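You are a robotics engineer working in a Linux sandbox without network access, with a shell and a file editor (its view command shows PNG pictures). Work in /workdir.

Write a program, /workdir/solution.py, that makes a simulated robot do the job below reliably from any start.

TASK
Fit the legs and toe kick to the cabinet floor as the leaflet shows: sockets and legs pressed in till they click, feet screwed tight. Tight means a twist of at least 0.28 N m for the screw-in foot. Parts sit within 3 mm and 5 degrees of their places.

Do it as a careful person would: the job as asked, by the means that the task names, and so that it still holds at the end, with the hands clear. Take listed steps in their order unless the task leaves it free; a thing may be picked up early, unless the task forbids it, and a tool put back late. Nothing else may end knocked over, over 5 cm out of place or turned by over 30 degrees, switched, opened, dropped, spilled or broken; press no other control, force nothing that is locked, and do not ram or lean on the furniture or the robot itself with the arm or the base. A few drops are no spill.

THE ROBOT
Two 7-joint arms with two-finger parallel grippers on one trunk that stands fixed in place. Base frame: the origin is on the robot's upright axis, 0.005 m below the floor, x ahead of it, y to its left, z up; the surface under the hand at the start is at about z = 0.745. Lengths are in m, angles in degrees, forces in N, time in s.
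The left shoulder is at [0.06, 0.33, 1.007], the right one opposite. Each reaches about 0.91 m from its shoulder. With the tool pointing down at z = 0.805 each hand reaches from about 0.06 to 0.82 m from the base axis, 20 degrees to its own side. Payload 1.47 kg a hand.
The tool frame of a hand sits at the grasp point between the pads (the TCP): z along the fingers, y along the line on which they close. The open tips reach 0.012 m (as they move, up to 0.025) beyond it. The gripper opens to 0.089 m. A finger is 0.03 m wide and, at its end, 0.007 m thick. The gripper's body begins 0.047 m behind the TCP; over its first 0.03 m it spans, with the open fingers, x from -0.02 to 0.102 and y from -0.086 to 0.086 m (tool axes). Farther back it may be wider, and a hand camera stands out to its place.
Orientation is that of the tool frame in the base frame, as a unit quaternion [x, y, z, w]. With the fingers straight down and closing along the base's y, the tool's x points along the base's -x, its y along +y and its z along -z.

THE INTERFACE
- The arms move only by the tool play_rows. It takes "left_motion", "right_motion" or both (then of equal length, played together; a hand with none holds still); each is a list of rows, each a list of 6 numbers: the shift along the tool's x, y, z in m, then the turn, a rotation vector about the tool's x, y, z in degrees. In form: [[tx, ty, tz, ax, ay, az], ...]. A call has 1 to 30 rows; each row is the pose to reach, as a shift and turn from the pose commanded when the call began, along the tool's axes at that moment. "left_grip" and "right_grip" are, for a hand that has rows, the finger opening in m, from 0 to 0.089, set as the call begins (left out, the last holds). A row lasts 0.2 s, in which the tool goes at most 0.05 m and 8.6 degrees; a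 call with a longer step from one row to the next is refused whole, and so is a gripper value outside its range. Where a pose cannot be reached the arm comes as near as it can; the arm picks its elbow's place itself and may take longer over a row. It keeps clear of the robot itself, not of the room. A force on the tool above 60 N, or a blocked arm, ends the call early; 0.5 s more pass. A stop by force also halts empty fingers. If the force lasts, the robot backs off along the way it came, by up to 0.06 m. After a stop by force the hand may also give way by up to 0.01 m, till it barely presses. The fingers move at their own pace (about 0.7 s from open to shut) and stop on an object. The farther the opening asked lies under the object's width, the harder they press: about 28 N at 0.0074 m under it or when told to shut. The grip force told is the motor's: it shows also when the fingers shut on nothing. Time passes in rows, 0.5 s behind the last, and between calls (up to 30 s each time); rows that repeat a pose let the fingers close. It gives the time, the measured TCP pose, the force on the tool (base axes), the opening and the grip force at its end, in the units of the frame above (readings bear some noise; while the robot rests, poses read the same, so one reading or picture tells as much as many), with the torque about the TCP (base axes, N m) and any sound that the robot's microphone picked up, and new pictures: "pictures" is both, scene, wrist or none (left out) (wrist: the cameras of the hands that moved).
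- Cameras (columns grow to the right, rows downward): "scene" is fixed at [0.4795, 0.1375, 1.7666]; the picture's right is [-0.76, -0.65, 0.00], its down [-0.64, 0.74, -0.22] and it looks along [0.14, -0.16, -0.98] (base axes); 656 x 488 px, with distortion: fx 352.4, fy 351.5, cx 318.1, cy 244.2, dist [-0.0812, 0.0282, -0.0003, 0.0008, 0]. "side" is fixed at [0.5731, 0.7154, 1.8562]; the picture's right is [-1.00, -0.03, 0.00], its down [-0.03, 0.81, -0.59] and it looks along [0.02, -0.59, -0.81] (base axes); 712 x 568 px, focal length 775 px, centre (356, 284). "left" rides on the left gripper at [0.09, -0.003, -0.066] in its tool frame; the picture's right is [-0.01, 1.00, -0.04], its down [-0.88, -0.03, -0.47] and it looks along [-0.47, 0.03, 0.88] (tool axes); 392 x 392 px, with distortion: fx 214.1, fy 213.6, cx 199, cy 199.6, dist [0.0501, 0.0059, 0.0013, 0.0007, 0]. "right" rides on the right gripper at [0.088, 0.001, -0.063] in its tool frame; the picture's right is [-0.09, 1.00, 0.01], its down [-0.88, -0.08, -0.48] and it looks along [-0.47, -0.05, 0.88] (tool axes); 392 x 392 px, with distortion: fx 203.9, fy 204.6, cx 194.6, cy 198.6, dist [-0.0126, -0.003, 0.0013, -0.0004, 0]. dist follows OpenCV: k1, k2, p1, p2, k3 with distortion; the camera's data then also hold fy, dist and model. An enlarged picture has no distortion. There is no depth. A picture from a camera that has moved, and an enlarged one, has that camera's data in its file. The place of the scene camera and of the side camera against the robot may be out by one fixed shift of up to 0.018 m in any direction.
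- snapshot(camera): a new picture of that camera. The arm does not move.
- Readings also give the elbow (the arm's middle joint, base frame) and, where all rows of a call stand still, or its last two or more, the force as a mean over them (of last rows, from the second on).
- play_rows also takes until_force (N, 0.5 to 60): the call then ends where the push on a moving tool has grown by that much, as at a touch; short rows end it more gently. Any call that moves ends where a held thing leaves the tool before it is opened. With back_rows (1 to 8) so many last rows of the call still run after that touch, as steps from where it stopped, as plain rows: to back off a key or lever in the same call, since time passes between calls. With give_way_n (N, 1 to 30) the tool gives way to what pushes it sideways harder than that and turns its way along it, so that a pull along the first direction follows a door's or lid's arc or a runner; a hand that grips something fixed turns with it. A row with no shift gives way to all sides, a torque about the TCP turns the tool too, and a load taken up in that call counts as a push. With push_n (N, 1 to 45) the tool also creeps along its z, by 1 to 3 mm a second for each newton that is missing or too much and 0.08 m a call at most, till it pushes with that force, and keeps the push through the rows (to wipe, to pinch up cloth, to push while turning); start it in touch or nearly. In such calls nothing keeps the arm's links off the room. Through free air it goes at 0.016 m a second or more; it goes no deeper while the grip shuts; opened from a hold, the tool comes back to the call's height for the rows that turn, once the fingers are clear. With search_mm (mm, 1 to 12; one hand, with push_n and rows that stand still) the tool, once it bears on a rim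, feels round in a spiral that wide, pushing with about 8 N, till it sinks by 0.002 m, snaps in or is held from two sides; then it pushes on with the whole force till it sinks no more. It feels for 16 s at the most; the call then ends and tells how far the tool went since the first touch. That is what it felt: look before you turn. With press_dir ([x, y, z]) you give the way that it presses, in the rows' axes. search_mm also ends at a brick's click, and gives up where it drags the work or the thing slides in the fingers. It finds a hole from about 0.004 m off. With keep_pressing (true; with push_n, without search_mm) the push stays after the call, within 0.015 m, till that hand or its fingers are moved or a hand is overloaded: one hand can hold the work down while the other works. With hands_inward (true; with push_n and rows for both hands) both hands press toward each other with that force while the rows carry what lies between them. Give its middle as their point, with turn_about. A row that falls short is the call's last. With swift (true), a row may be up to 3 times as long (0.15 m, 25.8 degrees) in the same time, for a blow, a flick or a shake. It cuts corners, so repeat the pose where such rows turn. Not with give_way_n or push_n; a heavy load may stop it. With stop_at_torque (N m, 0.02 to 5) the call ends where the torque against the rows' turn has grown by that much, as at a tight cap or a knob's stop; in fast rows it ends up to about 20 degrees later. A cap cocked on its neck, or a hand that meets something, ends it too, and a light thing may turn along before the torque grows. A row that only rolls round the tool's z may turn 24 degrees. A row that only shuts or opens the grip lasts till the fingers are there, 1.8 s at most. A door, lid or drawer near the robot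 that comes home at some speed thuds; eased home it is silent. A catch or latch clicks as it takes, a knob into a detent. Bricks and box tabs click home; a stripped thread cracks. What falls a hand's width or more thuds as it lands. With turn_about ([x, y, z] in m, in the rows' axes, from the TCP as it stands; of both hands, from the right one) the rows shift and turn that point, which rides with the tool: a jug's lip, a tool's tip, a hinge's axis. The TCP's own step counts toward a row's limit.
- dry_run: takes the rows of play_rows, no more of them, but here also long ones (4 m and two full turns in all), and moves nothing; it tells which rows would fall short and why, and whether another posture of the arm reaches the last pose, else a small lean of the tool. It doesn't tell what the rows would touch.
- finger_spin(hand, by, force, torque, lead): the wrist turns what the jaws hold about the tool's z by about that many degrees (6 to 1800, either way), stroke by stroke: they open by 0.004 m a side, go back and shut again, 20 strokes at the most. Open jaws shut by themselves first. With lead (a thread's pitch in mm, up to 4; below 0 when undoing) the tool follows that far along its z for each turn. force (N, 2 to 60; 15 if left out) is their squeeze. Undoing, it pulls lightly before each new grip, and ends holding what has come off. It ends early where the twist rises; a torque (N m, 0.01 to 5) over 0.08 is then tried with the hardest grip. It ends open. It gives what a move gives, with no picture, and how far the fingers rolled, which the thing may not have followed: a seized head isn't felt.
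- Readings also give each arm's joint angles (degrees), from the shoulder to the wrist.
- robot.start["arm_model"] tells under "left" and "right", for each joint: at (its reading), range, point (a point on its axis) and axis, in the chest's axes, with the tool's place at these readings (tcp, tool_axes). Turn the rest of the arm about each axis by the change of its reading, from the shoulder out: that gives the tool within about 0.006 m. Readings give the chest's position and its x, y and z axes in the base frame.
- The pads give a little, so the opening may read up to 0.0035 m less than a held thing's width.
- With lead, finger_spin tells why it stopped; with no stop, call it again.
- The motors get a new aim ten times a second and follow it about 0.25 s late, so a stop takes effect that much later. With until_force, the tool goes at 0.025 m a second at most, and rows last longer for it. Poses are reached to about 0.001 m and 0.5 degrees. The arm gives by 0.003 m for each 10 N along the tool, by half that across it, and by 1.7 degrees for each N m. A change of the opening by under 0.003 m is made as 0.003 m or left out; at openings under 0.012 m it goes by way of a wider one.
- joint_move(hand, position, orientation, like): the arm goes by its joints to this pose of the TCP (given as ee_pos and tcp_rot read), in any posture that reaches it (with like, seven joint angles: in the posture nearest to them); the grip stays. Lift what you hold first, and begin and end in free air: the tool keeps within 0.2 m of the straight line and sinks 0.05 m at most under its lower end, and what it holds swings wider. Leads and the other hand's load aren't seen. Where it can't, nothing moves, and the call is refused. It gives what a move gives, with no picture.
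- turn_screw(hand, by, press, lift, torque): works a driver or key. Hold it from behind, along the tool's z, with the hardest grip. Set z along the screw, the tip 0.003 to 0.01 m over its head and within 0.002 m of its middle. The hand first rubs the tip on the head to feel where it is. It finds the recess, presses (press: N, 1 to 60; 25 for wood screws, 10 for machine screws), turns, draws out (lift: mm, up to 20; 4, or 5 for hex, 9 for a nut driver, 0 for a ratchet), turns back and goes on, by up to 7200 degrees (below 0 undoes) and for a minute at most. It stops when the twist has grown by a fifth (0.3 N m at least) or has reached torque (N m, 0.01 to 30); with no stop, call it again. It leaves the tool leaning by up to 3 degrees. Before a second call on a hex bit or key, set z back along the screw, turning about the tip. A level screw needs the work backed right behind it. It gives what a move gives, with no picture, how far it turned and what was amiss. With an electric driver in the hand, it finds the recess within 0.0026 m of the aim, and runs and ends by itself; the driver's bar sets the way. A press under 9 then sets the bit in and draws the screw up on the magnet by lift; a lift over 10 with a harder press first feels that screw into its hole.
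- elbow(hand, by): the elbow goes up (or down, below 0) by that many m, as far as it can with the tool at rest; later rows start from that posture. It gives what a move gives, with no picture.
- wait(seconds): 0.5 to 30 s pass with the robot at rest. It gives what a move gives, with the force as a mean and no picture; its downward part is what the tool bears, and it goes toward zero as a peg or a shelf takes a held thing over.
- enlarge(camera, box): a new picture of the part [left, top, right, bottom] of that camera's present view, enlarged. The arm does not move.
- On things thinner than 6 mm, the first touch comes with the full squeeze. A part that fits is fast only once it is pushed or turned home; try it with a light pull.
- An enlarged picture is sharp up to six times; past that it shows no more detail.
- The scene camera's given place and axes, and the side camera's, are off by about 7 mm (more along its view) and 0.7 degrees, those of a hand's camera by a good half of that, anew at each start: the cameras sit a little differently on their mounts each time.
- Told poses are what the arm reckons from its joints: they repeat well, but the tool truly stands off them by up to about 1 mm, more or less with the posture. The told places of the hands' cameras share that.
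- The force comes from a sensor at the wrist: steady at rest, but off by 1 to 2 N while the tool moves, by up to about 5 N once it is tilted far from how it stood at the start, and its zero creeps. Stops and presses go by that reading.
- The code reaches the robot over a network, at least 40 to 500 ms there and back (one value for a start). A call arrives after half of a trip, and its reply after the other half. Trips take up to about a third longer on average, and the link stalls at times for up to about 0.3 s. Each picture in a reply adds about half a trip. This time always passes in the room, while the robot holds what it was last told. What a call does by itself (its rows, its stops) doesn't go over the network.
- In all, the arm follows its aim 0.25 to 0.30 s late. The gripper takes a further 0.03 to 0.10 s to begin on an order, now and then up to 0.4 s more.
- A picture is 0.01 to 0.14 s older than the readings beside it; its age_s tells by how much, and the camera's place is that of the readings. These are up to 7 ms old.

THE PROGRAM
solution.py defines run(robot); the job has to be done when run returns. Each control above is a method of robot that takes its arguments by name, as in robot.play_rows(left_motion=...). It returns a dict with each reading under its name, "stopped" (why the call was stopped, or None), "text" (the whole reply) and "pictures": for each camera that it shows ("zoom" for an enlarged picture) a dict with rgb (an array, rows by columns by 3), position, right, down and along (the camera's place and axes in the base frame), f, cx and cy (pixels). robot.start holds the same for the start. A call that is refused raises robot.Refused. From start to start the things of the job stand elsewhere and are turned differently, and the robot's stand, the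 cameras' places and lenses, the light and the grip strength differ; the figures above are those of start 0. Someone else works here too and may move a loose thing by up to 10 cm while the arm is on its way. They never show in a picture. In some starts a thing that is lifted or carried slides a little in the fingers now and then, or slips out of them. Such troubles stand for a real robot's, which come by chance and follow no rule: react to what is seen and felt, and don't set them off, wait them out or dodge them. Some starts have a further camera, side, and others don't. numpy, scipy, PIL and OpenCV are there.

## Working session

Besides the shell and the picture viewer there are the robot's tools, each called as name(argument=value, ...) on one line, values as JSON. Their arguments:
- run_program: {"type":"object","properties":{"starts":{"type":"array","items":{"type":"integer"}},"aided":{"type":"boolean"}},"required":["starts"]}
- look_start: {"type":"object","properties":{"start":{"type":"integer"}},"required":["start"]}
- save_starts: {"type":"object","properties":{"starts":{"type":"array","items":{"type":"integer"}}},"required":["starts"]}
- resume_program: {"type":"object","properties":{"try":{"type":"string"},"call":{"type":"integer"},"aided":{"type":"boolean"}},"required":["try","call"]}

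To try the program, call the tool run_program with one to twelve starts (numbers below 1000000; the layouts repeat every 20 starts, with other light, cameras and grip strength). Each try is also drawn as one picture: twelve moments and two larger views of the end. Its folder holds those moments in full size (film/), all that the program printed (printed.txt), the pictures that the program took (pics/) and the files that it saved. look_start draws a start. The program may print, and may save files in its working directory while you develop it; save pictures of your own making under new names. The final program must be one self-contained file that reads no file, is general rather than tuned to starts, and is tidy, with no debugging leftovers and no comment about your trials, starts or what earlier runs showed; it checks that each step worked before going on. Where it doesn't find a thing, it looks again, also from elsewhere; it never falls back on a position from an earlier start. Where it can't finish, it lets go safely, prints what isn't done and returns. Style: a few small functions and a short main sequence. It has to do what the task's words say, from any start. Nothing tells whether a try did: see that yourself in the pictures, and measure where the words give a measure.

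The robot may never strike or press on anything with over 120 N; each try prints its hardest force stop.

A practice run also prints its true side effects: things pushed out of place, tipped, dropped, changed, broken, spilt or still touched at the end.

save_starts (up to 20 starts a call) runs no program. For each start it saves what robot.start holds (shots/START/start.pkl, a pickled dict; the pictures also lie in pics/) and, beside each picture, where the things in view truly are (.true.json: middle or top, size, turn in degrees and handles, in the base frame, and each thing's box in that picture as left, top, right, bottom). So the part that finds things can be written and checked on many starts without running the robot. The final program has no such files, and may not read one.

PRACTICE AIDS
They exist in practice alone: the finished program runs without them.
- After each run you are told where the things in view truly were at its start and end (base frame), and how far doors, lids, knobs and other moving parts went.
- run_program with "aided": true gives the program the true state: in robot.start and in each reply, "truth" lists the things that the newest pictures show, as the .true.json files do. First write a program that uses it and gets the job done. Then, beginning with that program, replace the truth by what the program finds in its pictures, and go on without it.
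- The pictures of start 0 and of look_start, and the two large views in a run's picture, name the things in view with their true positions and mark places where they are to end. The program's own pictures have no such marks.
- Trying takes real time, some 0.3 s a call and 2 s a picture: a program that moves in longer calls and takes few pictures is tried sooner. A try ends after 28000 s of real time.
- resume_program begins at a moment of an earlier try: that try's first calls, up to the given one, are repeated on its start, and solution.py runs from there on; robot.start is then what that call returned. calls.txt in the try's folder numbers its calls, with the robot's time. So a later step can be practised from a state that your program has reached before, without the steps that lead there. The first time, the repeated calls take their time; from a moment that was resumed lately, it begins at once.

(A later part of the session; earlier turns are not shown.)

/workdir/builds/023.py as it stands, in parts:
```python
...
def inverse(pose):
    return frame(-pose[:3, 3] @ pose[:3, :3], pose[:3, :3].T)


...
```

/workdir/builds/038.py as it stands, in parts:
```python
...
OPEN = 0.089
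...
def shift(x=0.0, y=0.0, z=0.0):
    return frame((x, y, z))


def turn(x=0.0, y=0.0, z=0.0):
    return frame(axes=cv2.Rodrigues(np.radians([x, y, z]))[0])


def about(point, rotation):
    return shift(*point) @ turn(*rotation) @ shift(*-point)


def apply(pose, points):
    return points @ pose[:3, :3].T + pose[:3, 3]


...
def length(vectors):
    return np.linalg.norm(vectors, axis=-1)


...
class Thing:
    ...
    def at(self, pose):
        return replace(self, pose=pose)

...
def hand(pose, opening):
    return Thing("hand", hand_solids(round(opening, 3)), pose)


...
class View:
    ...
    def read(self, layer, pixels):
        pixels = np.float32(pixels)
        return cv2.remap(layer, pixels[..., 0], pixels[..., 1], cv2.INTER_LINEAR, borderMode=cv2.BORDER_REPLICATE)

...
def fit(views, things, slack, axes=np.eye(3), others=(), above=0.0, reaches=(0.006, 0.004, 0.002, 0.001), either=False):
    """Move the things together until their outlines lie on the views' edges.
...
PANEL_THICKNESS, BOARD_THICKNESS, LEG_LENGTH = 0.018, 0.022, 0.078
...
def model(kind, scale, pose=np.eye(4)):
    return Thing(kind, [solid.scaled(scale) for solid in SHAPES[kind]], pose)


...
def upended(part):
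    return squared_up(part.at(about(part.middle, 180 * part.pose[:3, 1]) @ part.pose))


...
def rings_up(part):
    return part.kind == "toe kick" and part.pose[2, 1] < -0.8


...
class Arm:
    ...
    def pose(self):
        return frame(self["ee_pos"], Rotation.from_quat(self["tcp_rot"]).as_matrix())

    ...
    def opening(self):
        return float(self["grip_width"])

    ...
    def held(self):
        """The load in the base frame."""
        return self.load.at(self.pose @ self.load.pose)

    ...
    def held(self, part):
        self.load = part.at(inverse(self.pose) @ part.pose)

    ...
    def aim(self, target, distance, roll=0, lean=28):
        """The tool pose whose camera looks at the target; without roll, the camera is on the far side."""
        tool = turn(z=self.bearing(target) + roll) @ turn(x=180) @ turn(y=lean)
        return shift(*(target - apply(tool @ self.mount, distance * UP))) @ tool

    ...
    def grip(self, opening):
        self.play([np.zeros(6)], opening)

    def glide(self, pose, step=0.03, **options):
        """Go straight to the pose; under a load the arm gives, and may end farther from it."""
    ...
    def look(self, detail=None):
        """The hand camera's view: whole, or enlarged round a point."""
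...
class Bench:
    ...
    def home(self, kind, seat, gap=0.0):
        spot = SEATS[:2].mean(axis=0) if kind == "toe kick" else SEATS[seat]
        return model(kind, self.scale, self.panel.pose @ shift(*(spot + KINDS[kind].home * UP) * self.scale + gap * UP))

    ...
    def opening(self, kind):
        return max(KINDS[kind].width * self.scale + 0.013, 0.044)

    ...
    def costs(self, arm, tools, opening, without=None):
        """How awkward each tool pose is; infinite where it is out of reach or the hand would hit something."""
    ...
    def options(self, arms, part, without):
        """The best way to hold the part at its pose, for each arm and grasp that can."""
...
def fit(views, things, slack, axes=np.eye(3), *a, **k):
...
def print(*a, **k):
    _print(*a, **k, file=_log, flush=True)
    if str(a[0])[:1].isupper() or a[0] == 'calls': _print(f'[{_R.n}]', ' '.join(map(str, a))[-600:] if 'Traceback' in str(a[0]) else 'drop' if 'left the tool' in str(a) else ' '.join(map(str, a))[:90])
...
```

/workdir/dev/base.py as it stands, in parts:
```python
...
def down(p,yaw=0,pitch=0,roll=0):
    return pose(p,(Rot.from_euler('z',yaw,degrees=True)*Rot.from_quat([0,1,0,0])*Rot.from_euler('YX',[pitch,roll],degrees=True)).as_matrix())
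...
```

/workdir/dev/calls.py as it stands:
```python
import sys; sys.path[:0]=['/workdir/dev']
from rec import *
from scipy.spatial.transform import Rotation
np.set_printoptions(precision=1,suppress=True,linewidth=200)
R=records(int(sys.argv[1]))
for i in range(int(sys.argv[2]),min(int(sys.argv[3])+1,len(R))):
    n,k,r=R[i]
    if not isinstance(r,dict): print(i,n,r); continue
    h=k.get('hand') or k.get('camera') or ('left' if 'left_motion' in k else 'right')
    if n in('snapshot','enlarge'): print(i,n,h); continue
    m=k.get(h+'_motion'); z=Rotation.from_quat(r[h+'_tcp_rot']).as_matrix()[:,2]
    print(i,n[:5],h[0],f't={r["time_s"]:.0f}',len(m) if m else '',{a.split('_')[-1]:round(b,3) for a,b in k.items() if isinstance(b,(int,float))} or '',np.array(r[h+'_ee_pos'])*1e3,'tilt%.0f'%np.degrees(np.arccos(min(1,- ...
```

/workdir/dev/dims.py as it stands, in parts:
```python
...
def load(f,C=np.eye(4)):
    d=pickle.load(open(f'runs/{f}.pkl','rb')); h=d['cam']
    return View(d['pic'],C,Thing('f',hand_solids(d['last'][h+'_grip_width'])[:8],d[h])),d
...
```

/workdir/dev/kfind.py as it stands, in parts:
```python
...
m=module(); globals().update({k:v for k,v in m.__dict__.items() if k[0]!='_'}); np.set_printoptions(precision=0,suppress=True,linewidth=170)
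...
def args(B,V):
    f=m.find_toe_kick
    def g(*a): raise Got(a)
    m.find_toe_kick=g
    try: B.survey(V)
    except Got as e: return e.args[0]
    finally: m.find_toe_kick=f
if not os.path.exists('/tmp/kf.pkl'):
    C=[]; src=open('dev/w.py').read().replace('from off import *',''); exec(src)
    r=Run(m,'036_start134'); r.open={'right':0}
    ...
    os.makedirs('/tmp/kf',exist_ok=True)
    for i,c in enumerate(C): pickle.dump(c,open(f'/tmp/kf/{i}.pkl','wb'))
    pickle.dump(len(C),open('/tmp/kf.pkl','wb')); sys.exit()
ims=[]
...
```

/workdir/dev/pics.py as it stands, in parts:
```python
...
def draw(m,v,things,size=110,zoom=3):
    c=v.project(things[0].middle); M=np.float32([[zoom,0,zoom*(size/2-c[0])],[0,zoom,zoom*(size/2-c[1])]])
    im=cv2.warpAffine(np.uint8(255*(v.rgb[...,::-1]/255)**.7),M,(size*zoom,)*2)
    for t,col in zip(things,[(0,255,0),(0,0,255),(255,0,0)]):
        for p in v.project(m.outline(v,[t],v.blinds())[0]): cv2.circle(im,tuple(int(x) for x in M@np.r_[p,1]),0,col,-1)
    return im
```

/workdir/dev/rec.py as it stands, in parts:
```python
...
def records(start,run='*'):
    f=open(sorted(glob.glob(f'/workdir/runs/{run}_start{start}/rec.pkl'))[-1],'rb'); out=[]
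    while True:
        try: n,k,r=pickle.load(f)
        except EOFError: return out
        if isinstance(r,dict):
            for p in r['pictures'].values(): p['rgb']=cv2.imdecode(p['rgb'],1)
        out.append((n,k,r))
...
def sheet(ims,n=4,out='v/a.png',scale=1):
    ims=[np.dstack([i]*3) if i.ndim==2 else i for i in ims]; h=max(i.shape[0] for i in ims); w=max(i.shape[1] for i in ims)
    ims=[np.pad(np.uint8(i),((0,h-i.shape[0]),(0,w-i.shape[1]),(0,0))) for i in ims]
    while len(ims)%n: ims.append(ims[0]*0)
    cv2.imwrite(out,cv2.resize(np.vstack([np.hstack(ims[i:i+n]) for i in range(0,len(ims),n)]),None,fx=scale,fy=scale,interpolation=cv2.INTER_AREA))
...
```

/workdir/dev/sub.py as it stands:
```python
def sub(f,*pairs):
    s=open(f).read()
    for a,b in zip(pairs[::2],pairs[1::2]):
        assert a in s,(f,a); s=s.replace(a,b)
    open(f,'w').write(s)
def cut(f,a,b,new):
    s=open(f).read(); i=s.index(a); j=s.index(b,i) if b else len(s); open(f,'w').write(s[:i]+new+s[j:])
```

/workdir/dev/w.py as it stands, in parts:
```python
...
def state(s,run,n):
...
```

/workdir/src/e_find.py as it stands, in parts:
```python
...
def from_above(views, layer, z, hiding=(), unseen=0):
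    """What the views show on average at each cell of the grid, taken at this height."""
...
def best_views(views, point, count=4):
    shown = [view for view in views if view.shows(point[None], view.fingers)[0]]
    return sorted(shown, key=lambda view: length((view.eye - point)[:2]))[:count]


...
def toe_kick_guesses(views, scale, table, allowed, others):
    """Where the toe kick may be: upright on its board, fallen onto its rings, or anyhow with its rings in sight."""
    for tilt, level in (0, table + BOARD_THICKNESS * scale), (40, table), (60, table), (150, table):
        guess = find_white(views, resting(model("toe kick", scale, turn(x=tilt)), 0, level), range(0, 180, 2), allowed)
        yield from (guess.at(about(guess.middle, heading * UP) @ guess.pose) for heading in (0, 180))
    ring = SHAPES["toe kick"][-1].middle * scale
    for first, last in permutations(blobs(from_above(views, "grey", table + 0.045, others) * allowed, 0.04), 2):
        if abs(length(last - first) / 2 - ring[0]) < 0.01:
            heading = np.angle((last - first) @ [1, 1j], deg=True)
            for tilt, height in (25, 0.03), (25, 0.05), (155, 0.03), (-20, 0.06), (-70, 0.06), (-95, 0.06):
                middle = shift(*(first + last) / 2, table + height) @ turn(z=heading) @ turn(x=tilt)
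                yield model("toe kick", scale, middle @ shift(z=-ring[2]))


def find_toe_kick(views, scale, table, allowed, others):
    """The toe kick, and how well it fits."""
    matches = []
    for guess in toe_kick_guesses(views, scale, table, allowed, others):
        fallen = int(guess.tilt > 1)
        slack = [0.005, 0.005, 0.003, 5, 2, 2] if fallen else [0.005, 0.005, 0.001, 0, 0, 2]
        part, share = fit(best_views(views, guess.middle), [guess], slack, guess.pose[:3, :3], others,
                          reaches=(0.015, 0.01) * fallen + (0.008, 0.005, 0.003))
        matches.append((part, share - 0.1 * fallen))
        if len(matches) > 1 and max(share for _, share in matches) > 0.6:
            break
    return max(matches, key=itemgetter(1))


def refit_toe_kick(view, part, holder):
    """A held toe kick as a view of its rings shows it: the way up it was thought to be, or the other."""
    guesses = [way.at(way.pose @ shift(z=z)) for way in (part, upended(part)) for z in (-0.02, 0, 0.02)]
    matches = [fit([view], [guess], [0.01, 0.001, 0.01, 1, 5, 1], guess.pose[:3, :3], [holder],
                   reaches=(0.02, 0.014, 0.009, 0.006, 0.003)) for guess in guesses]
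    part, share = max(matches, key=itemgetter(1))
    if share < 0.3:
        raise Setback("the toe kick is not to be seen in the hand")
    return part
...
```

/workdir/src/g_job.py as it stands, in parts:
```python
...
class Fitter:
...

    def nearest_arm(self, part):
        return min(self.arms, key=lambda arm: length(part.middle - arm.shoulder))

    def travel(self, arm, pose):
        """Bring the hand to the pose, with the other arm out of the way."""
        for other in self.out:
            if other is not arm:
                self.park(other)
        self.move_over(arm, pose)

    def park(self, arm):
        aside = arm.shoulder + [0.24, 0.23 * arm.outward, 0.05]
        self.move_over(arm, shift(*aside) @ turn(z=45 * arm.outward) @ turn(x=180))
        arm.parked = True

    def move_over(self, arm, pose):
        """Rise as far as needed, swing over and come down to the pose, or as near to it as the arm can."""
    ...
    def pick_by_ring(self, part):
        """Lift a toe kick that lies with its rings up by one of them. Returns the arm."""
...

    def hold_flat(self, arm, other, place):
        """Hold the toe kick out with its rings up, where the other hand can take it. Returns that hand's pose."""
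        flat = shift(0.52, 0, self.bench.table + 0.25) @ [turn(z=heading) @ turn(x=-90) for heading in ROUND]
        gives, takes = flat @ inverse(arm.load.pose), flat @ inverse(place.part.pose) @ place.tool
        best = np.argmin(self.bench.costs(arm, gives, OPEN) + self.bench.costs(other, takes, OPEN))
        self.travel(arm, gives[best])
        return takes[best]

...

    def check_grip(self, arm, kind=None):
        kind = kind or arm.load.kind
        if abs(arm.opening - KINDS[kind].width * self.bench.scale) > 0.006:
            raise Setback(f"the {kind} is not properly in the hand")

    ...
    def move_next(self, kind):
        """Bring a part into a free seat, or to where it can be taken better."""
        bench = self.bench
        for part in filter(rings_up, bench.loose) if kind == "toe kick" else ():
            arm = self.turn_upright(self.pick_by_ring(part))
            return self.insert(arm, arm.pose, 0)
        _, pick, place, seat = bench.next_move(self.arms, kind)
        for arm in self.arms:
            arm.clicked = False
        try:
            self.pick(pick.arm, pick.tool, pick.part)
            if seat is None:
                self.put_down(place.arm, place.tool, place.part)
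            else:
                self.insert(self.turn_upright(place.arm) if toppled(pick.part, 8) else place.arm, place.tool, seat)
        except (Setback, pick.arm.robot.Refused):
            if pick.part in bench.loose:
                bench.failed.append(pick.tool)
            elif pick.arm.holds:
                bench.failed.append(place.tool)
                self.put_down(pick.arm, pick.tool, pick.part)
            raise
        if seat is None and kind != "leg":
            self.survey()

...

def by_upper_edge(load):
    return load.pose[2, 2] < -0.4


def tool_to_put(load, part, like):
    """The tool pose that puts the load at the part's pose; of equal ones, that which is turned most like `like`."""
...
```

run_program(starts=[134,43,49,8,1], aided=true)

```text
start 134: the program ran to its end; ended at 1862 s after 744 calls; force stops 0; side effects: none; picture: runs/038_start134/film.png
truly, at the start (base frame, m): cabinet floor panel middle [0.469, 0.07, 0.758], turned -87.0 degrees; toe kick middle [0.664, 0.075, 0.814], turned -90.0 degrees; leg socket middle [0.553, 0.405, 0.779], turned 79.0 degrees; leg socket middle [0.531, 0.3, 0.779], turned 79.0 degrees; leg socket middle [0.355, 0.429, 0.767], turned -133.0 degrees; leg socket middle [0.368, 0.33, 0.767], turned -113.0 degrees; cabinet leg middle [0.582, -0.163, 0.793], turned 160.0 degrees; cabinet leg middle [0.49, -0.345, 0.766], turned 88.0 degrees; cabinet leg middle [0.732, -0.153, 0.766], turned -82.0 degrees; cabinet leg middle [0.747, -0.255, 0.766], turned 165.0 degrees; screw-in foot middle [0.419, -0.151, 0.774], turned 6.0 degrees; screw-in foot middle [0.413, -0.244, 0.774], turned -16.0 degrees; screw-in foot middle [0.51, -0.157, 0.774], turned -45.0 degrees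; screw-in foot middle [0.608, -0.362, 0.768], turned 73.0 degrees; leg parts board middle [0.517, -0.204, 0.76], turned -94.0 degrees; leg socket parts board middle [0.496, 0.362, 0.76], turned -101.0 degrees
truly, at the end (base frame, m): cabinet floor panel middle [0.466, 0.071, 0.758], turned -87.0 degrees; toe kick middle [0.409, -0.005, 0.8], turned 95.0 degrees; leg socket middle [0.512, -0.017, 0.775], turned -87.0 degrees; leg socket middle [0.503, 0.164, 0.775], turned -88.0 degrees; leg socket middle [0.355, 0.429, 0.767], turned -133.0 degrees; leg socket middle [0.368, 0.33, 0.767], turned -113.0 degrees; cabinet leg middle [0.512, -0.017, 0.812], turned 171.0 degrees; cabinet leg middle [0.503, 0.164, 0.812], turned -57.0 degrees; cabinet leg middle [0.732, -0.153, 0.766], turned -82.0 degrees; cabinet leg middle [0.747, -0.255, 0.766], turned 165.0 degrees; screw-in foot middle [0.419, -0.151, 0.774], turned 5.0 degrees; screw-in foot middle [0.413, -0.244, 0.774], turned -16.0 degrees; screw-in foot middle [0.51, -0.157, 0.774], turned -45.0 degrees; screw-in foot middle [0.608, -0.362, 0.768], turned 73.0 degrees; leg socket parts board middle [0.496, 0.362, 0.76], turned -101.0 degrees
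[70] Found 0 [-0.  0. -0.] true 0
[186] drop
[225] Found 0 [-1.  0.  0.] true 0
[249] Inserted left tilt 1 [ 0. -1. -0.] next flat
[255] Setback: laid down
[257] OUT OF REACH 257
[297] Found 24 [-1.  1. -1.] true 24
[328] Inserted right tilt 0 [-1. -1. -0.] next drop
[333] Setback: laid down
[375] Found 88 [-1. 56.  0.] true 87
[375] Setback: no move toe kick
[418] Found 91 [ 1. 56.  0.] true 87
[418] Setback: no move toe kick
[462] Found 87 [1. 1. 1.] true 87
[472] REFUSED 472 joint_move it found no way there; nothing moved
[473] REFUSED 473 joint_move it found no way there; nothing moved
[475] REFUSED 475 joint_move it found no way there; nothing moved
[477] REFUSED 477 joint_move it found no way there; nothing moved
[477] Setback: it found no way there; nothing moved
[526] Found true 155
[526] Setback: no move toe kick
[570] Found true 155
[570] Setback: no move toe kick
[621] Found true 155
[621] Setback: no move toe kick
[659] Found true 155
[659] Setback: no move toe kick
[703] Found true 155
[703] Setback: no move toe kick
[740] Found true 155
[740] Setback: no move toe kick
[744] Not done: toe kick 1
[744] calls 744 sim 1861.5 real 4087 cpu 1531

start 43: the program ran to its end; ended at 1664 s after 770 calls; force stops 0; side effects: none; picture: runs/038_start43/film.png
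truly, at the start (base frame, m): cabinet floor panel middle [0.441, 0.01, 0.739], turned -92.0 degrees; toe kick middle [0.653, -0.017, 0.795], turned 81.0 degrees; leg socket middle [0.508, 0.345, 0.76], turned 104.0 degrees; leg socket middle [0.534, 0.244, 0.76], turned 104.0 degrees; leg socket middle [0.421, 0.323, 0.76], turned 104.0 degrees; leg socket middle [0.371, 0.212, 0.748], turned 90.0 degrees; cabinet leg middle [0.535, -0.252, 0.773], turned 130.0 degrees; cabinet leg middle [0.46, -0.445, 0.747], turned 168.0 degrees; cabinet leg middle [0.691, -0.394, 0.747], turned 84.0 degrees; cabinet leg middle [0.599, -0.34, 0.773], turned 164.0 degrees; screw-in foot middle [0.376, -0.258, 0.755], turned -47.0 degrees; screw-in foot middle [0.38, -0.349, 0.755], turned -61.0 degrees; screw-in foot middle [0.464, -0.255, 0.755], turned -61.0 degrees; screw-in foot middle [0.532, -0.413, 0.749], turned -11.0 degrees; leg parts board middle [0.476, -0.299, 0.741], turned -88.0 degrees; toe kick parts board middle [0.658, -0.011, 0.748], turned -99.0 degrees
truly, at the end (base frame, m): cabinet floor panel middle [0.439, 0.008, 0.739], turned -92.0 degrees; toe kick middle [0.48, 0.0, 0.866], turned 90.0 degrees; leg socket middle [0.507, 0.345, 0.76], turned 104.0 degrees; leg socket middle [0.475, -0.082, 0.756], turned 87.0 degrees; leg socket middle [0.419, 0.323, 0.76], turned 104.0 degrees; leg socket middle [0.483, 0.095, 0.756], turned 88.0 degrees; cabinet leg middle [0.475, -0.082, 0.792], turned 148.0 degrees; cabinet leg middle [0.46, -0.445, 0.747], turned 168.0 degrees; cabinet leg middle [0.691, -0.394, 0.747], turned 84.0 degrees; cabinet leg middle [0.483, 0.095, 0.792], turned -149.0 degrees; screw-in foot middle [0.376, -0.258, 0.755], turned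 -47.0 degrees; screw-in foot middle [0.38, -0.349, 0.755], turned -61.0 degrees; screw-in foot middle [0.464, -0.255, 0.755], turned -61.0 degrees; screw-in foot middle [0.532, -0.413, 0.749], turned -11.0 degrees; leg parts board middle [0.476, -0.299, 0.741], turned -88.0 degrees
[69] Found 0 [0. 0. 0.] true 0
[218] Inserted right tilt 0 [-0. -0.  0.] next flat
[224] Setback: laid down
[226] OUT OF REACH 226
[263] Found 24 [-1.  0.  0.] true 24
[296] Inserted right tilt 0 [-0. -0.  0.] next upside
[322] Setback: laid down
[367] Found 110 [ 0. -1.  1.] true 110
[379] REFUSED 379 joint_move it found no way there; nothing moved
[381] REFUSED 381 joint_move it found no way there; nothing moved
[382] REFUSED 382 joint_move it found no way there; nothing moved
[384] REFUSED 384 joint_move it found no way there; nothing moved
[384] Setback: it found no way there; nothing moved
[432] Found 0 [-21. 697.  -1.] true 90
[437] Setback: the toe kick is not where it was
[481] Found 90 [-1. -1. -0.] true 90
[493] REFUSED 493 joint_move it found no way there; nothing moved
[494] REFUSED 494 joint_move it found no way there; nothing moved
[496] REFUSED 496 joint_move it found no way there; nothing moved
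[498] REFUSED 498 joint_move it found no way there; nothing moved
[498] Setback: it found no way there; nothing moved
[540] Found true 90
[540] Setback: no move toe kick
[576] Found true 90
[576] Setback: no move toe kick
[613] Found true 90
[613] Setback: no move toe kick
[649] Found true 90
[649] Setback: no move toe kick
[686] Found 0 [ 94. 308.  72.] true 90
[690] Setback: the toe kick is not where it was
[729] Found true 90
[729] Setback: no move toe kick
[766] Found true 90
[766] Setback: no move toe kick
[770] Not done: toe kick 1
[770] calls 770 sim 1663.9 real 3918 cpu 1401

start 49: the program ran to its end; ended at 2006 s after 812 calls; force stops 0; side effects: none; picture: runs/038_start49/film.png
truly, at the start (base frame, m): cabinet floor panel middle [0.491, -0.044, 0.743], turned -103.0 degrees; toe kick middle [0.685, -0.109, 0.797], turned -96.0 degrees; leg socket middle [0.6, 0.257, 0.764], turned 71.0 degrees; leg socket middle [0.568, 0.16, 0.764], turned 71.0 degrees; leg socket middle [0.516, 0.285, 0.764], turned 71.0 degrees; leg socket middle [0.406, 0.178, 0.752], turned 70.0 degrees; cabinet leg middle [0.551, -0.318, 0.777], turned 90.0 degrees; cabinet leg middle [0.541, -0.407, 0.777], turned -58.0 degrees; cabinet leg middle [0.606, -0.525, 0.751], turned -68.0 degrees; cabinet leg middle [0.707, -0.362, 0.751], turned -38.0 degrees; screw-in foot middle [0.396, -0.3, 0.759], turned 65.0 degrees; screw-in foot middle [0.386, -0.389, 0.759], turned 150.0 degrees; screw-in foot middle [0.471, -0.24, 0.753], turned 4.0 degrees; screw-in foot middle [0.454, -0.487, 0.753], turned 133.0 degrees; leg parts board middle [0.487, -0.356, 0.745], turned -97.0 degrees; toe kick parts board middle [0.7, -0.11, 0.752], turned -96.0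 degrees
truly, at the end (base frame, m): cabinet floor panel middle [0.487, -0.043, 0.743], turned -102.0 degrees; toe kick middle [0.542, 0.036, 0.868], turned -30.0 degrees; leg socket middle [0.507, -0.137, 0.76], turned -102.0 degrees; leg socket middle [0.544, 0.033, 0.76], turned -102.0 degrees; leg socket middle [0.516, 0.285, 0.764], turned 71.0 degrees; leg socket middle [0.406, 0.178, 0.752], turned 70.0 degrees; cabinet leg middle [0.507, -0.137, 0.795], turned 114.0 degrees; cabinet leg middle [0.544, 0.033, 0.795], turned -18.0 degrees; cabinet leg middle [0.606, -0.525, 0.751], turned -68.0 degrees; cabinet leg middle [0.707, -0.362, 0.751], turned -38.0 degrees; screw-in foot middle [0.396, -0.3, 0.759], turned 65.0 degrees; screw-in foot middle [0.386, -0.389, 0.759], turned 150.0 degrees; screw-in foot middle [0.471, -0.24, 0.753], turned 4.0 degrees; screw-in foot middle [0.454, -0.487, 0.753], turned 133.0 degrees; leg parts board middle [0.487, -0.356, 0.745], turned -97.0 degrees
[73] Found 0 [ 0. -0.  0.] true 0
[198] Inserted right tilt 0 [ 0. -0. -0.] next flat
[204] Setback: laid down
[206] OUT OF REACH 206
[252] Found 68 [ 0. -1. -0.] true 68
[264] REFUSED 264 joint_move it found no way there; nothing moved
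[265] REFUSED 265 joint_move it found no way there; nothing moved
[267] REFUSED 267 joint_move it found no way there; nothing moved
[269] REFUSED 269 joint_move it found no way there; nothing moved
[269] Setback: it found no way there; nothing moved
[321] Found 90 [ 0. -1.  0.] true 90
[334] REFUSED 334 joint_move it found no way there; nothing moved
[336] REFUSED 336 joint_move it found no way there; nothing moved
[337] REFUSED 337 joint_move it found no way there; nothing moved
[339] REFUSED 339 joint_move it found no way there; nothing moved
[339] Setback: it found no way there; nothing moved
[398] Found 91 [ 0. -1. -0.] true 91
[410] REFUSED 410 joint_move it found no way there; nothing moved
[411] REFUSED 411 joint_move it found no way there; nothing moved
[413] REFUSED 413 joint_move it found no way there; nothing moved
[415] REFUSED 415 joint_move it found no way there; nothing moved
[415] Setback: it found no way there; nothing moved
[468] Found 106 [ 1. -1.  0.] true 106
[481] REFUSED 481 joint_move it found no way there; nothing moved
[482] REFUSED 482 joint_move it found no way there; nothing moved
[484] REFUSED 484 joint_move it found no way there; nothing moved
[486] REFUSED 486 joint_move it found no way there; nothing moved
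[486] Setback: it found no way there; nothing moved
[538] Found 44 [ 487.  455. -398.] true 105
[538] Setback: no move toe kick
[585] Found 105 [ 1. -1.  0.] true 105
[595] REFUSED 595 joint_move it found no way there; nothing moved
[597] REFUSED 597 joint_move it found no way there; nothing moved
[598] REFUSED 598 joint_move it found no way there; nothing moved
[599] REFUSED 599 joint_move it found no way there; nothing moved
[599] Setback: it found no way there; nothing moved
[645] Found true 90
[645] Setback: no move toe kick
[686] Found true 90
[686] Setback: no move toe kick
[727] Found true 90
[727] Setback: no move toe kick
[767] Found true 90
[767] Setback: no move toe kick
[808] Found true 90
[808] Setback: no move toe kick
[812] Not done: toe kick 1
[812] calls 812 sim 2006.0 real 4624 cpu 2008

start 8: the program ran to its end; ended at 1845 s after 681 calls; force stops 0; side effects: none; picture: runs/038_start8/film.png
truly, at the start (base frame, m): cabinet floor panel middle [0.436, 0.032, 0.754], turned -97.0 degrees; toe kick middle [0.634, 0.004, 0.811], turned -93.0 degrees; leg socket middle [0.564, 0.34, 0.776], turned 66.0 degrees; leg socket middle [0.52, 0.241, 0.776], turned 66.0 degrees; leg socket middle [0.478, 0.378, 0.776], turned 66.0 degrees; leg socket middle [0.434, 0.279, 0.776], turned 66.0 degrees; cabinet leg middle [0.523, -0.236, 0.789], turned 24.0 degrees; cabinet leg middle [0.509, -0.329, 0.789], turned -6.0 degrees; cabinet leg middle [0.687, -0.29, 0.762], turned -172.0 degrees; cabinet leg middle [0.668, -0.41, 0.762], turned 6.0 degrees; screw-in foot middle [0.36, -0.211, 0.771], turned -49.0 degrees; screw-in foot middle [0.346, -0.304, 0.771], turned -34.0 degrees; screw-in foot middle [0.451, -0.225, 0.771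], turned 81.0 degrees; screw-in foot middle [0.506, -0.425, 0.764], turned 157.0 degrees; leg parts board middle [0.454, -0.273, 0.756], turned -99.0 degrees; leg socket parts board middle [0.499, 0.31, 0.756], turned -114.0 degrees
truly, at the end (base frame, m): cabinet floor panel middle [0.432, 0.033, 0.754], turned -97.0 degrees; toe kick middle [0.677, 0.026, 0.785], turned 87.0 degrees; leg socket middle [0.463, -0.063, 0.772], turned -97.0 degrees; leg socket middle [0.484, 0.119, 0.772], turned -97.0 degrees; leg socket middle [0.478, 0.378, 0.776], turned 66.0 degrees; leg socket middle [0.434, 0.279, 0.776], turned 66.0 degrees; cabinet leg middle [0.463, -0.063, 0.808], turned 55.0 degrees; cabinet leg middle [0.484, 0.119, 0.808], turned 56.0 degrees; cabinet leg middle [0.687, -0.29, 0.762], turned -172.0 degrees; cabinet leg middle [0.668, -0.41, 0.762], turned 6.0 degrees; screw-in foot middle [0.36, -0.211, 0.771], turned -49.0 degrees; screw-in foot middle [0.346, -0.304, 0.771], turned -34.0 degrees; screw-in foot middle [0.451, -0.225, 0.771], turned 81.0 degrees; screw-in foot middle [0.506, -0.425, 0.764], turned 157.0 degrees; leg socket parts board middle [0.499, 0.31, 0.756], turned -114.0 degrees; leg parts board middle [0.454, -0.273, 0.756], turned -99.0 degrees
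[74] Found 0 [ 1.  0. -1.] true 0
[200] Inserted right tilt 0 [ 2. -1.  0.] next flat
[205] Setback: laid down
[245] Found 53 [-0. -0. -2.] true 45
[245] Setback: no move toe kick
[286] Found 53 [-0.  0. -2.] true 45
[286] Setback: no move toe kick
[335] Found 53 [-0.  1. -1.] true 45
[335] Setback: no move toe kick
[375] Found 51 [-0.  1. -1.] true 45
[375] Setback: no move toe kick
[422] Found 53 [-0.  1. -1.] true 45
[422] Setback: no move toe kick
[463] Found 53 [-0. -0. -2.] true 45
[463] Setback: no move toe kick
[504] Found 52 [-0. -0. -2.] true 45
[504] Setback: no move toe kick
[551] Found 53 [-0.  2. -1.] true 45
[551] Setback: no move toe kick
[593] Found 51 [ 0.  1. -1.] true 45
[593] Setback: no move toe kick
[634] Found 53 [-0.  1. -2.] true 45
[634] Setback: no move toe kick
[675] Found 53 [-0.  1. -1.] true 45
[675] Setback: no move toe kick
[681] Not done: toe kick 1
[681] calls 681 sim 1844.5 real 3729 cpu 1293

start 1: the program ran to its end; ended at 1612 s after 686 calls; force stops 0; side effects: none; picture: runs/038_start1/film.png
truly, at the start (base frame, m): cabinet floor panel middle [0.361, 0.011, 0.755], turned -178.0 degrees; toe kick middle [0.563, 0.045, 0.812], turned -82.0 degrees; leg socket middle [0.422, 0.376, 0.777], turned 94.0 degrees; leg socket middle [0.461, 0.224, 0.777], turned -131.0 degrees; leg socket middle [0.33, 0.369, 0.777], turned 94.0 degrees; leg socket middle [0.25, 0.257, 0.764], turned 21.0 degrees; cabinet leg middle [0.46, -0.203, 0.79], turned -62.0 degrees; cabinet leg middle [0.366, -0.419, 0.764], turned 51.0 degrees; cabinet leg middle [0.519, -0.362, 0.764], turned -12.0 degrees; cabinet leg middle [0.583, -0.184, 0.764], turned 76.0 degrees; screw-in foot middle [0.298, -0.205, 0.772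], turned -82.0 degrees; screw-in foot middle [0.299, -0.297, 0.772], turned 118.0 degrees; screw-in foot middle [0.388, -0.204, 0.772], turned -45.0 degrees; screw-in foot middle [0.39, -0.296, 0.772], turned 93.0 degrees; leg parts board middle [0.399, -0.25, 0.757], turned -89.0 degrees; toe kick parts board middle [0.578, 0.047, 0.765], turned -82.0 degrees
truly, at the end (base frame, m): cabinet floor panel middle [0.359, 0.011, 0.755], turned -179.0 degrees; toe kick middle [0.519, -0.003, 0.801], turned 91.0 degrees; leg socket middle [0.27, -0.033, 0.773], turned 1.0 degrees; leg socket middle [0.451, -0.028, 0.773], turned -179.0 degrees; leg socket middle [0.33, 0.369, 0.777], turned 94.0 degrees; leg socket middle [0.25, 0.257, 0.764], turned 21.0 degrees; cabinet leg middle [0.451, -0.028, 0.809], turned -55.0 degrees; cabinet leg middle [0.366, -0.419, 0.764], turned 51.0 degrees; cabinet leg middle [0.519, -0.362, 0.764], turned -12.0 degrees; cabinet leg middle [0.27, -0.033, 0.809], turned 47.0 degrees; screw-in foot middle [0.298, -0.205, 0.772], turned -82.0 degrees; screw-in foot middle [0.299, -0.297, 0.772], turned 118.0 degrees; screw-in foot middle [0.388, -0.204, 0.772], turned -45.0 degrees; screw-in foot middle [0.389, -0.296, 0.772], turned 93.0 degrees; leg socket parts board middle [0.38, 0.319, 0.757], turned -86.0 degrees; yellow cloth middle [0.568, 0.613, 0.769], its own corners [[0.468, 0.554, 0.747], [0.567, 0.588, 0.747], [0.691, 0.699, 0.747], [0.552, 0.552, 0.747]], 25% lying open
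[68] Found 0 [-0.  0.  1.] true 0
[207] Inserted right tilt 0 [-0. -0.  0.] next flat
[212] Setback: laid down
[251] Found 74 [-0. 56. -0.] true 74
[285] Setback: the seat is not where it was
[327] Found 52 [-151.   -2.   68.] true 27
[333] Setback: the toe kick is not where it was
[368] Found true 27
[368] Setback: no move toe kick
[402] Found true 27
[402] Setback: no move toe kick
[443] Found true 27
[443] Setback: no move toe kick
[477] Found true 27
[477] Setback: no move toe kick
[518] Found 57 [-150.    5.   68.] true 27
[524] Setback: the toe kick is not where it was
[567] Found true 27
[567] Setback: no move toe kick
[601] Found true 27
[601] Setback: no move toe kick
[642] Found 58 [-150.    9.   71.] true 27
[647] Setback: the toe kick is not where it was
[682] Found true 27
[682] Setback: no move toe kick
[686] Not done: toe kick 1
[686] calls 686 sim 1611.6 real 3917 cpu 1477
```

```bash
cd /workdir; python dev/calls.py 49 253 274 j | cut -c1-190; python dev/calls.py 43 374 386 j | cut -c1-190; python - <<'E'
import sys; sys.path[:0]=['/workdir/dev']
from rec import *
for s,ns in (49,(264,265,267,269,334)),(43,(379,381,384)),(134,(472,477)):
    R=records(s)
    for n in ns: k=R[n][1]; print(s,n,k['hand'],np.round(k['position'],2),np.round(k['like']))
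E
```

```text
253 play_ l t=544 1 {'grip': 0.07} [ 300.1  560.4 1056.8] tilt0 F [ 0.1 -0.4 -1. ] w69.7   [-43 -28  -1 129   0  80   2]
254 joint r t=547   [ 299.8 -560.3 1056.5] tilt0 F [-0.3 -0.3 -0.4] w88.8   [-43 -29  -1 129   0  80   2]
255 joint l t=549   [ 569.5  427.6 1002.3] tilt12 F [-0.2 -0.3 -1. ] w69.7   [-10   1   2 113  -8  57  15]
256 joint l t=551   [659.7  24.7 874.9] tilt22 F [-0.1 -0.8 -1.1] w69.7   [ 28  32   0  96 -16  32  29]
257 play_ l t=553 2  [660.2  22.  854.9] tilt22 F [ 0.  -0.5 -1.3] w69.7   [ 29  34   0  97 -16  30  30]
258 play_ l t=556 12 {'force': 6} [660.1  24.6 813.9] tilt22 F [-0.2 -0.9 -1. ] w69.7   [ 29  38  -2  98 -17  25  32]
259 play_ l t=558 1 {'grip': 0.0} [660.2  24.7 814.1] tilt22 F [ 0.5 -0.2 -1.1] w44.0   [ 29  38  -2  98 -17  25  32]
260 play_ l t=559 4  [659.8  25.5 873.5] tilt22 F [ 0.  -0.9 -4.7] w44.0   [ 28  32   0  97 -16  32  30]
261 play_ l t=561 4  [659.7  25.2 954.8] tilt22 F [-0.1 -0.7 -4.2] w44.0   [ 28  26   1  92 -13  42  27]
262 joint l t=565   [469.1 -86.8 995.7] tilt0 F [ 0.4 -0.5 -3.9] w44.0   [  44   22    2   84   -1   74 -133]
263 joint r t=567   [ 484.1 -361.2 1080.5] tilt14 F [-0.7 -0.5 -0.2] w88.8   [ -4 -21   0 124   0  64   0]
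264 joint_move it found no way there; nothing moved
265 joint_move it found no way there; nothing moved
266 joint r t=568   [ 505.5 -281.7 1088. ] tilt17 F [-0.3 -0.3 -0.1] w88.8   [  6 -20   0 122   0  60   0]
267 joint_move it found no way there; nothing moved
268 joint r t=569   [ 509.9 -239.6 1091.7] tilt19 F [-0.7 -0.5  0.1] w88.8   [  9 -19   2 122   1  58  -1]
269 joint_move it found no way there; nothing moved
270 play_ r t=571 1 {'grip': 0.089} [ 510.1 -238.5 1091.5] tilt19 F [-0.4 -0.6 -0.2] w88.8   [  9 -19   2 122   1  58  -1]
271 play_ r t=572 4  [ 510.9 -238.9 1151.2] tilt19 F [-0.7 -0.2 -0.3] w88.8   [  9 -18   2 111   1  68  -1]
272 play_ r t=573 1 {'grip': 0.089} [ 510.8 -238.8 1151.1] tilt19 F [-1.  -0.3 -0.3] w88.8   [  9 -18   2 111   1  68  -1]
273 play_ l t=578 30 {'force': 4} [469.4 -87.6 890.9] tilt0 F [ 0.1 -0.6 -4.3] w44.0  and): the force on the tool changed by as muc [  42   26    4   95   -2   59 -133]
274 play_ l t=579 1 {'grip': 0.057} [469.  -87.3 891.7] tilt0 F [ 0.  -0.4 -1.2] w56.3   [  42   26    4   95   -2   59 -133]
374 play_ l t=745 1 {'grip': 0.0} [584.7 101.3 799.4] tilt20 F [-1.1  1.6  1.2] w44.8   [ 27  24  -3 122 -17  15  37]
375 play_ l t=747 4  [585.1 101.7 859.6] tilt20 F [-0.7  0.  -3.9] w44.8   [ 24  17   0 121 -14  24  33]
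376 play_ l t=748 3  [585.2 101.5 910.4] tilt20 F [-0.6  0.4 -3.6] w44.8   [ 24  12   1 119 -12  31  31]
377 joint l t=751   [431.6 -51.8 991.8] tilt1 F [ 0.4  0.  -3.4] w44.8   [ 45  11   1  99   1  70 136]
378 joint r t=754   [ 477.3 -383.3 1077.9] tilt14 F [-0.1  0.  -0.1] w89.0   [ -7 -22   0 125   0  64   0]
379 joint_move it found no way there; nothing moved
380 joint r t=755   [ 514.  -232.3 1092.4] tilt21 F [-0.3  0.   0.2] w89.0   [ 11 -19   1 122   0  56  -1]
381 joint_move it found no way there; nothing moved
382 joint_move it found no way there; nothing moved
383 joint r t=756   [ 514.  -191.8 1096.5] tilt22 F [-0.2  0.1  0.3] w89.0   [ 14 -18   3 122   1  54  -1]
384 joint_move it found no way there; nothing moved
385 play_ r t=758 1 {'grip': 0.089} [ 514.3 -191.  1096.4] tilt22 F [-0.1  0.2  0.2] w89.0   [ 14 -18   3 122   1  54  -1]
386 play_ r t=760 4  [ 514.6 -191.5 1156.9] tilt22 F [0.  0.2 0.4] w89.0   [ 13 -17   3 111   1  64  -1]
49 264 right [ 0.47 -0.02  1.11] [ 38. -14.  -0. 118.   0.  48.  -1.]
49 265 right [ 0.51 -0.19  1.1 ] [ 17. -18.  -0. 121.   0.  56.  -1.]
49 267 right [ 0.51 -0.19  1.1 ] [ 17. -18.  -0. 121.   0.  56.  -1.]
49 269 right [ 0.51 -0.19  1.1 ] [ 17. -18.  -0. 121.   0.  56.  -1.]
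49 334 right [ 0.51 -0.06  1.11] [ 31. -12.  -0. 116.   0.  48.  -1.]
43 379 right [ 0.49 -0.07  1.11] [ 31. -15.  -0. 120.   1.  47.  -1.]
43 381 right [ 0.49 -0.07  1.11] [ 31. -15.  -0. 120.   1.  47.  -1.]
43 384 right [ 0.51 -0.15  1.1 ] [ 21. -17.   0. 121.   0.  52.  -1.]
134 472 left [0.46 0.02 1.13] [ 37. -16.  -0. 118.   1.  50.  -1.]
134 477 left [0.5  0.2  1.11] [ 17. -19.  -0. 121.   0.  58.  -1.]
```

```bash
cd /workdir && python - <<'E'
import sys; sys.path[:0]=['/workdir/dev']
from sub import *
cut('src/g_job.py','    def hold_flat(','    def check_grip(','''    def hold_flat(self, arm):
        """Hold the toe kick out, rings up and its top toward the other hand. Returns that hand's pose to take it."""
        bench, other = self.bench, self.other(arm)
        place = min(bench.options([other], bench.home("toe kick", 0), None).values(), key=itemgetter(0))
        headings = 90 - 90 * other.outward + np.arange(-45, 46, 15)
        flat = shift(0.52, 0, bench.table + 0.25) @ [turn(z=heading) @ turn(x=-90) for heading in headings]
        gives, takes = flat @ inverse(arm.load.pose), flat @ inverse(place.part.pose) @ place.tool
        best = np.argmin(bench.costs(arm, gives, OPEN) + bench.costs(other, takes, OPEN))
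        self.travel(arm, gives[best])
        return takes[best]

    def hand_over(self, arm):
        """Pass the toe kick to the other hand. Returns that arm."""
        other, tool = self.other(arm), self.hold_flat(arm)
        other.grip(self.bench.opening("toe kick"))
        self.move_over(other, tool @ shift(z=-0.1))
        other.glide(tool, 0.004, until_force=8)
        other.grip(0)
        other.held, arm.load = arm.held, None
        arm.grip(arm.opening + 0.025)
        arm.glide(arm.pose @ shift(z=-0.1))
        self.check_grip(other)
        return other

    def turn_upright(self, arm):
        """Show the toe kick to the other hand, which takes it if it is upside down. Returns the arm that has it."""
        other = self.other(arm)
        arm.load = upended(arm.load)
        self.hold_flat(arm)
        self.move_over(other, other.aim(arm.held.middle, 0.27))
        arm.held = refit_toe_kick(other.look(), arm.held, hand(arm.pose, arm.opening))
        return arm if arm.load.pose[2, 2] < 0 else self.hand_over(arm)

''')
sub('src/g_job.py','''def by_upper_edge(load):
    return load.pose[2, 2] < -0.4


''','','self.turn_upright(self.pick_by_ring(part))','self.turn_upright(self.hand_over(self.pick_by_ring(part)))',
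'''    def nearest_arm(''','''    def other(self, arm):
        return next(other for other in self.arms if other is not arm)

    def nearest_arm(''',
'''        for other in self.out:
            if other is not arm:
                self.park(other)
''','''        if not self.other(arm).parked:
            self.park(self.other(arm))
''')
sub('src/e_find.py','''    for tilt, level in (0, table + BOARD_THICKNESS * scale), (40, table), (60, table), (150, table):
''','''    for tilt in 0, 60, 35, -80, 150:
        level = table if tilt else table + BOARD_THICKNESS * scale
''')
E
cat > /tmp/k.py <<'E'
exec(open('/workdir/dev/kfind.py').read().split("if not os.path")[0]); exec(open('dev/w.py').read().replace('from off import *',''))
for i,(s,n) in enumerate([(134,375),(134,418),(134,526),(134,570),(43,432),(8,245),(1,251),(1,327),(1,368),(49,538)],25):
    B,A,V,_=state(s,'038',n); T=[t for _,_,x in records(s,'038')[:n+1] if isinstance(x,dict) for t in x.get('truth') or [] if t['name']=='toe kick'][-1]
    pickle.dump((f'{s}/{n}',args(B,V),T),open(f'/tmp/kf/{i}.pkl','wb'))
E
python /tmp/k.py; dev/two.sh dev/kfind.py "range(25,35,2)" "range(26,35,2)"
```

```text
25 134/375 BAD 0.68 t92/87 e55 2s; 26 134/418 ok 0.60 t87/87 e1 5s; 27 134/526 BAD 0.41 t84/155 e178 18s; 28 134/570 BAD 0.18 t10/155 e406 17s; 30 8/245 ok 0.65 t53/45 e2 2s; 32 1/327 BAD 0.32 t0/27 e267 19s; 29 43/432 BAD 0.52 t0/90 e697 26s; 31 1/251 BAD 0.61 t74/74 e56 2s; 34 49/538 ok 0.41 t105/105 e2 20s; 33 1/368 BAD 0.28 t10/27 e509 18s; 
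```

View /workdir/v/a.png

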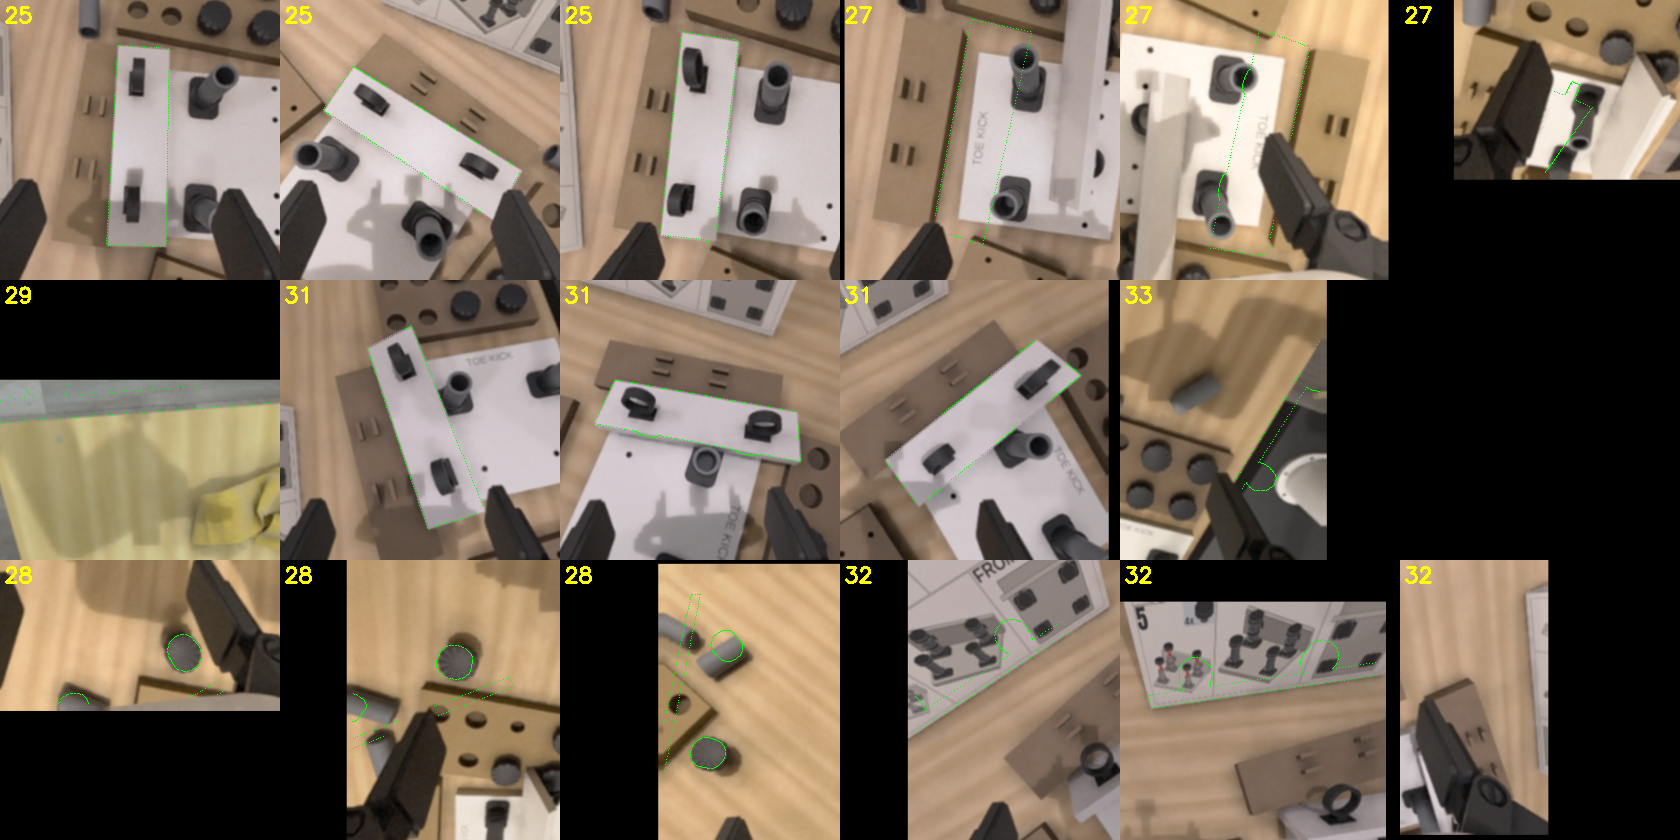

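```bash
cd /workdir && python - <<'E'
import sys; sys.path[:0]=['/workdir/dev']
from sub import *
sub('src/e_find.py','''        if len(matches) > 1 and max(share for _, share in matches) > 0.6:
            break
    return max(matches, key=itemgetter(1))
''','''        if len(matches) > 1 and max(share for _, share in matches) > 0.6:
            break
    part, share = max(matches, key=itemgetter(1))
    return with_rings_seen(best_views(views, part.middle), part), share


def with_rings_seen(views, part):
    """The toe kick, turned over if the rings that should be hidden under it show on top."""
    ways = [(part, 0.35)]
    for way in filter(rings_up, (part.at(about(part.middle, 180 * axis) @ part.pose) for axis in part.pose.T[::2, :3])):
        ways.append((way, fit(views, [replace(way, solids=way.solids[1:])], [0.002, 0.002, 0.002, 0, 0, 0])[1]))
    return max(ways, key=itemgetter(1))[0]
''')
E
cat > /tmp/k.py <<'E'
exec(open('/workdir/dev/kfind.py').read().split("if not os.path")[0]); ims=[]
f=m.fit
def g(v,t,*a,**k):
    r=f(v,t,*a,**k)
    if len(t[0].solids)==2: print('ring %.2f'%r[1],end=' ')
    return r
m.fit=g
for i in 25,31,15,18,20,30:
    tag,a,T=pickle.load(open(f'/tmp/kf/{i}.pkl','rb')); p,sh=m.find_toe_kick(*a); print(i,round(p.tilt),T['tilt'],rings_up(p),round(length(np.array(T['centre'])-apply(p.pose,np.array([0,.01325,.042])*a[1]))*1e3))
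ims+=[draw(m,v,[p],280,1) for v in best_views(a[0],p.middle,3)]
for i in 32,33:
    tag,(views,scale,table,allowed,others),T=pickle.load(open(f'/tmp/kf/{i}.pkl','rb')); p=model('leg',.1,shift(*T['centre']))
    if i==32: ims+=[draw(m,v,[p],280,1) for v in best_views(views,p.middle,3)]
    ims.append(np.uint8(np.dstack([from_above(views,'grey',table+.045,others),from_above(views,'grey',table+.08,others),~allowed*.6])*255)[:280,110:390])
sheet(ims,4,'/tmp/a.png')
E
python /tmp/k.py
```

```text
ring 0.57 ring 0.17 25 88 87 True 1
ring 0.08 ring 0.66 31 74 74 True 1
ring 0.05 ring 0.01 15 70 70 False 1
ring 0.07 ring 0.01 18 70 70 False 2
20 76 76 True 1
30 53 45 False 2
```

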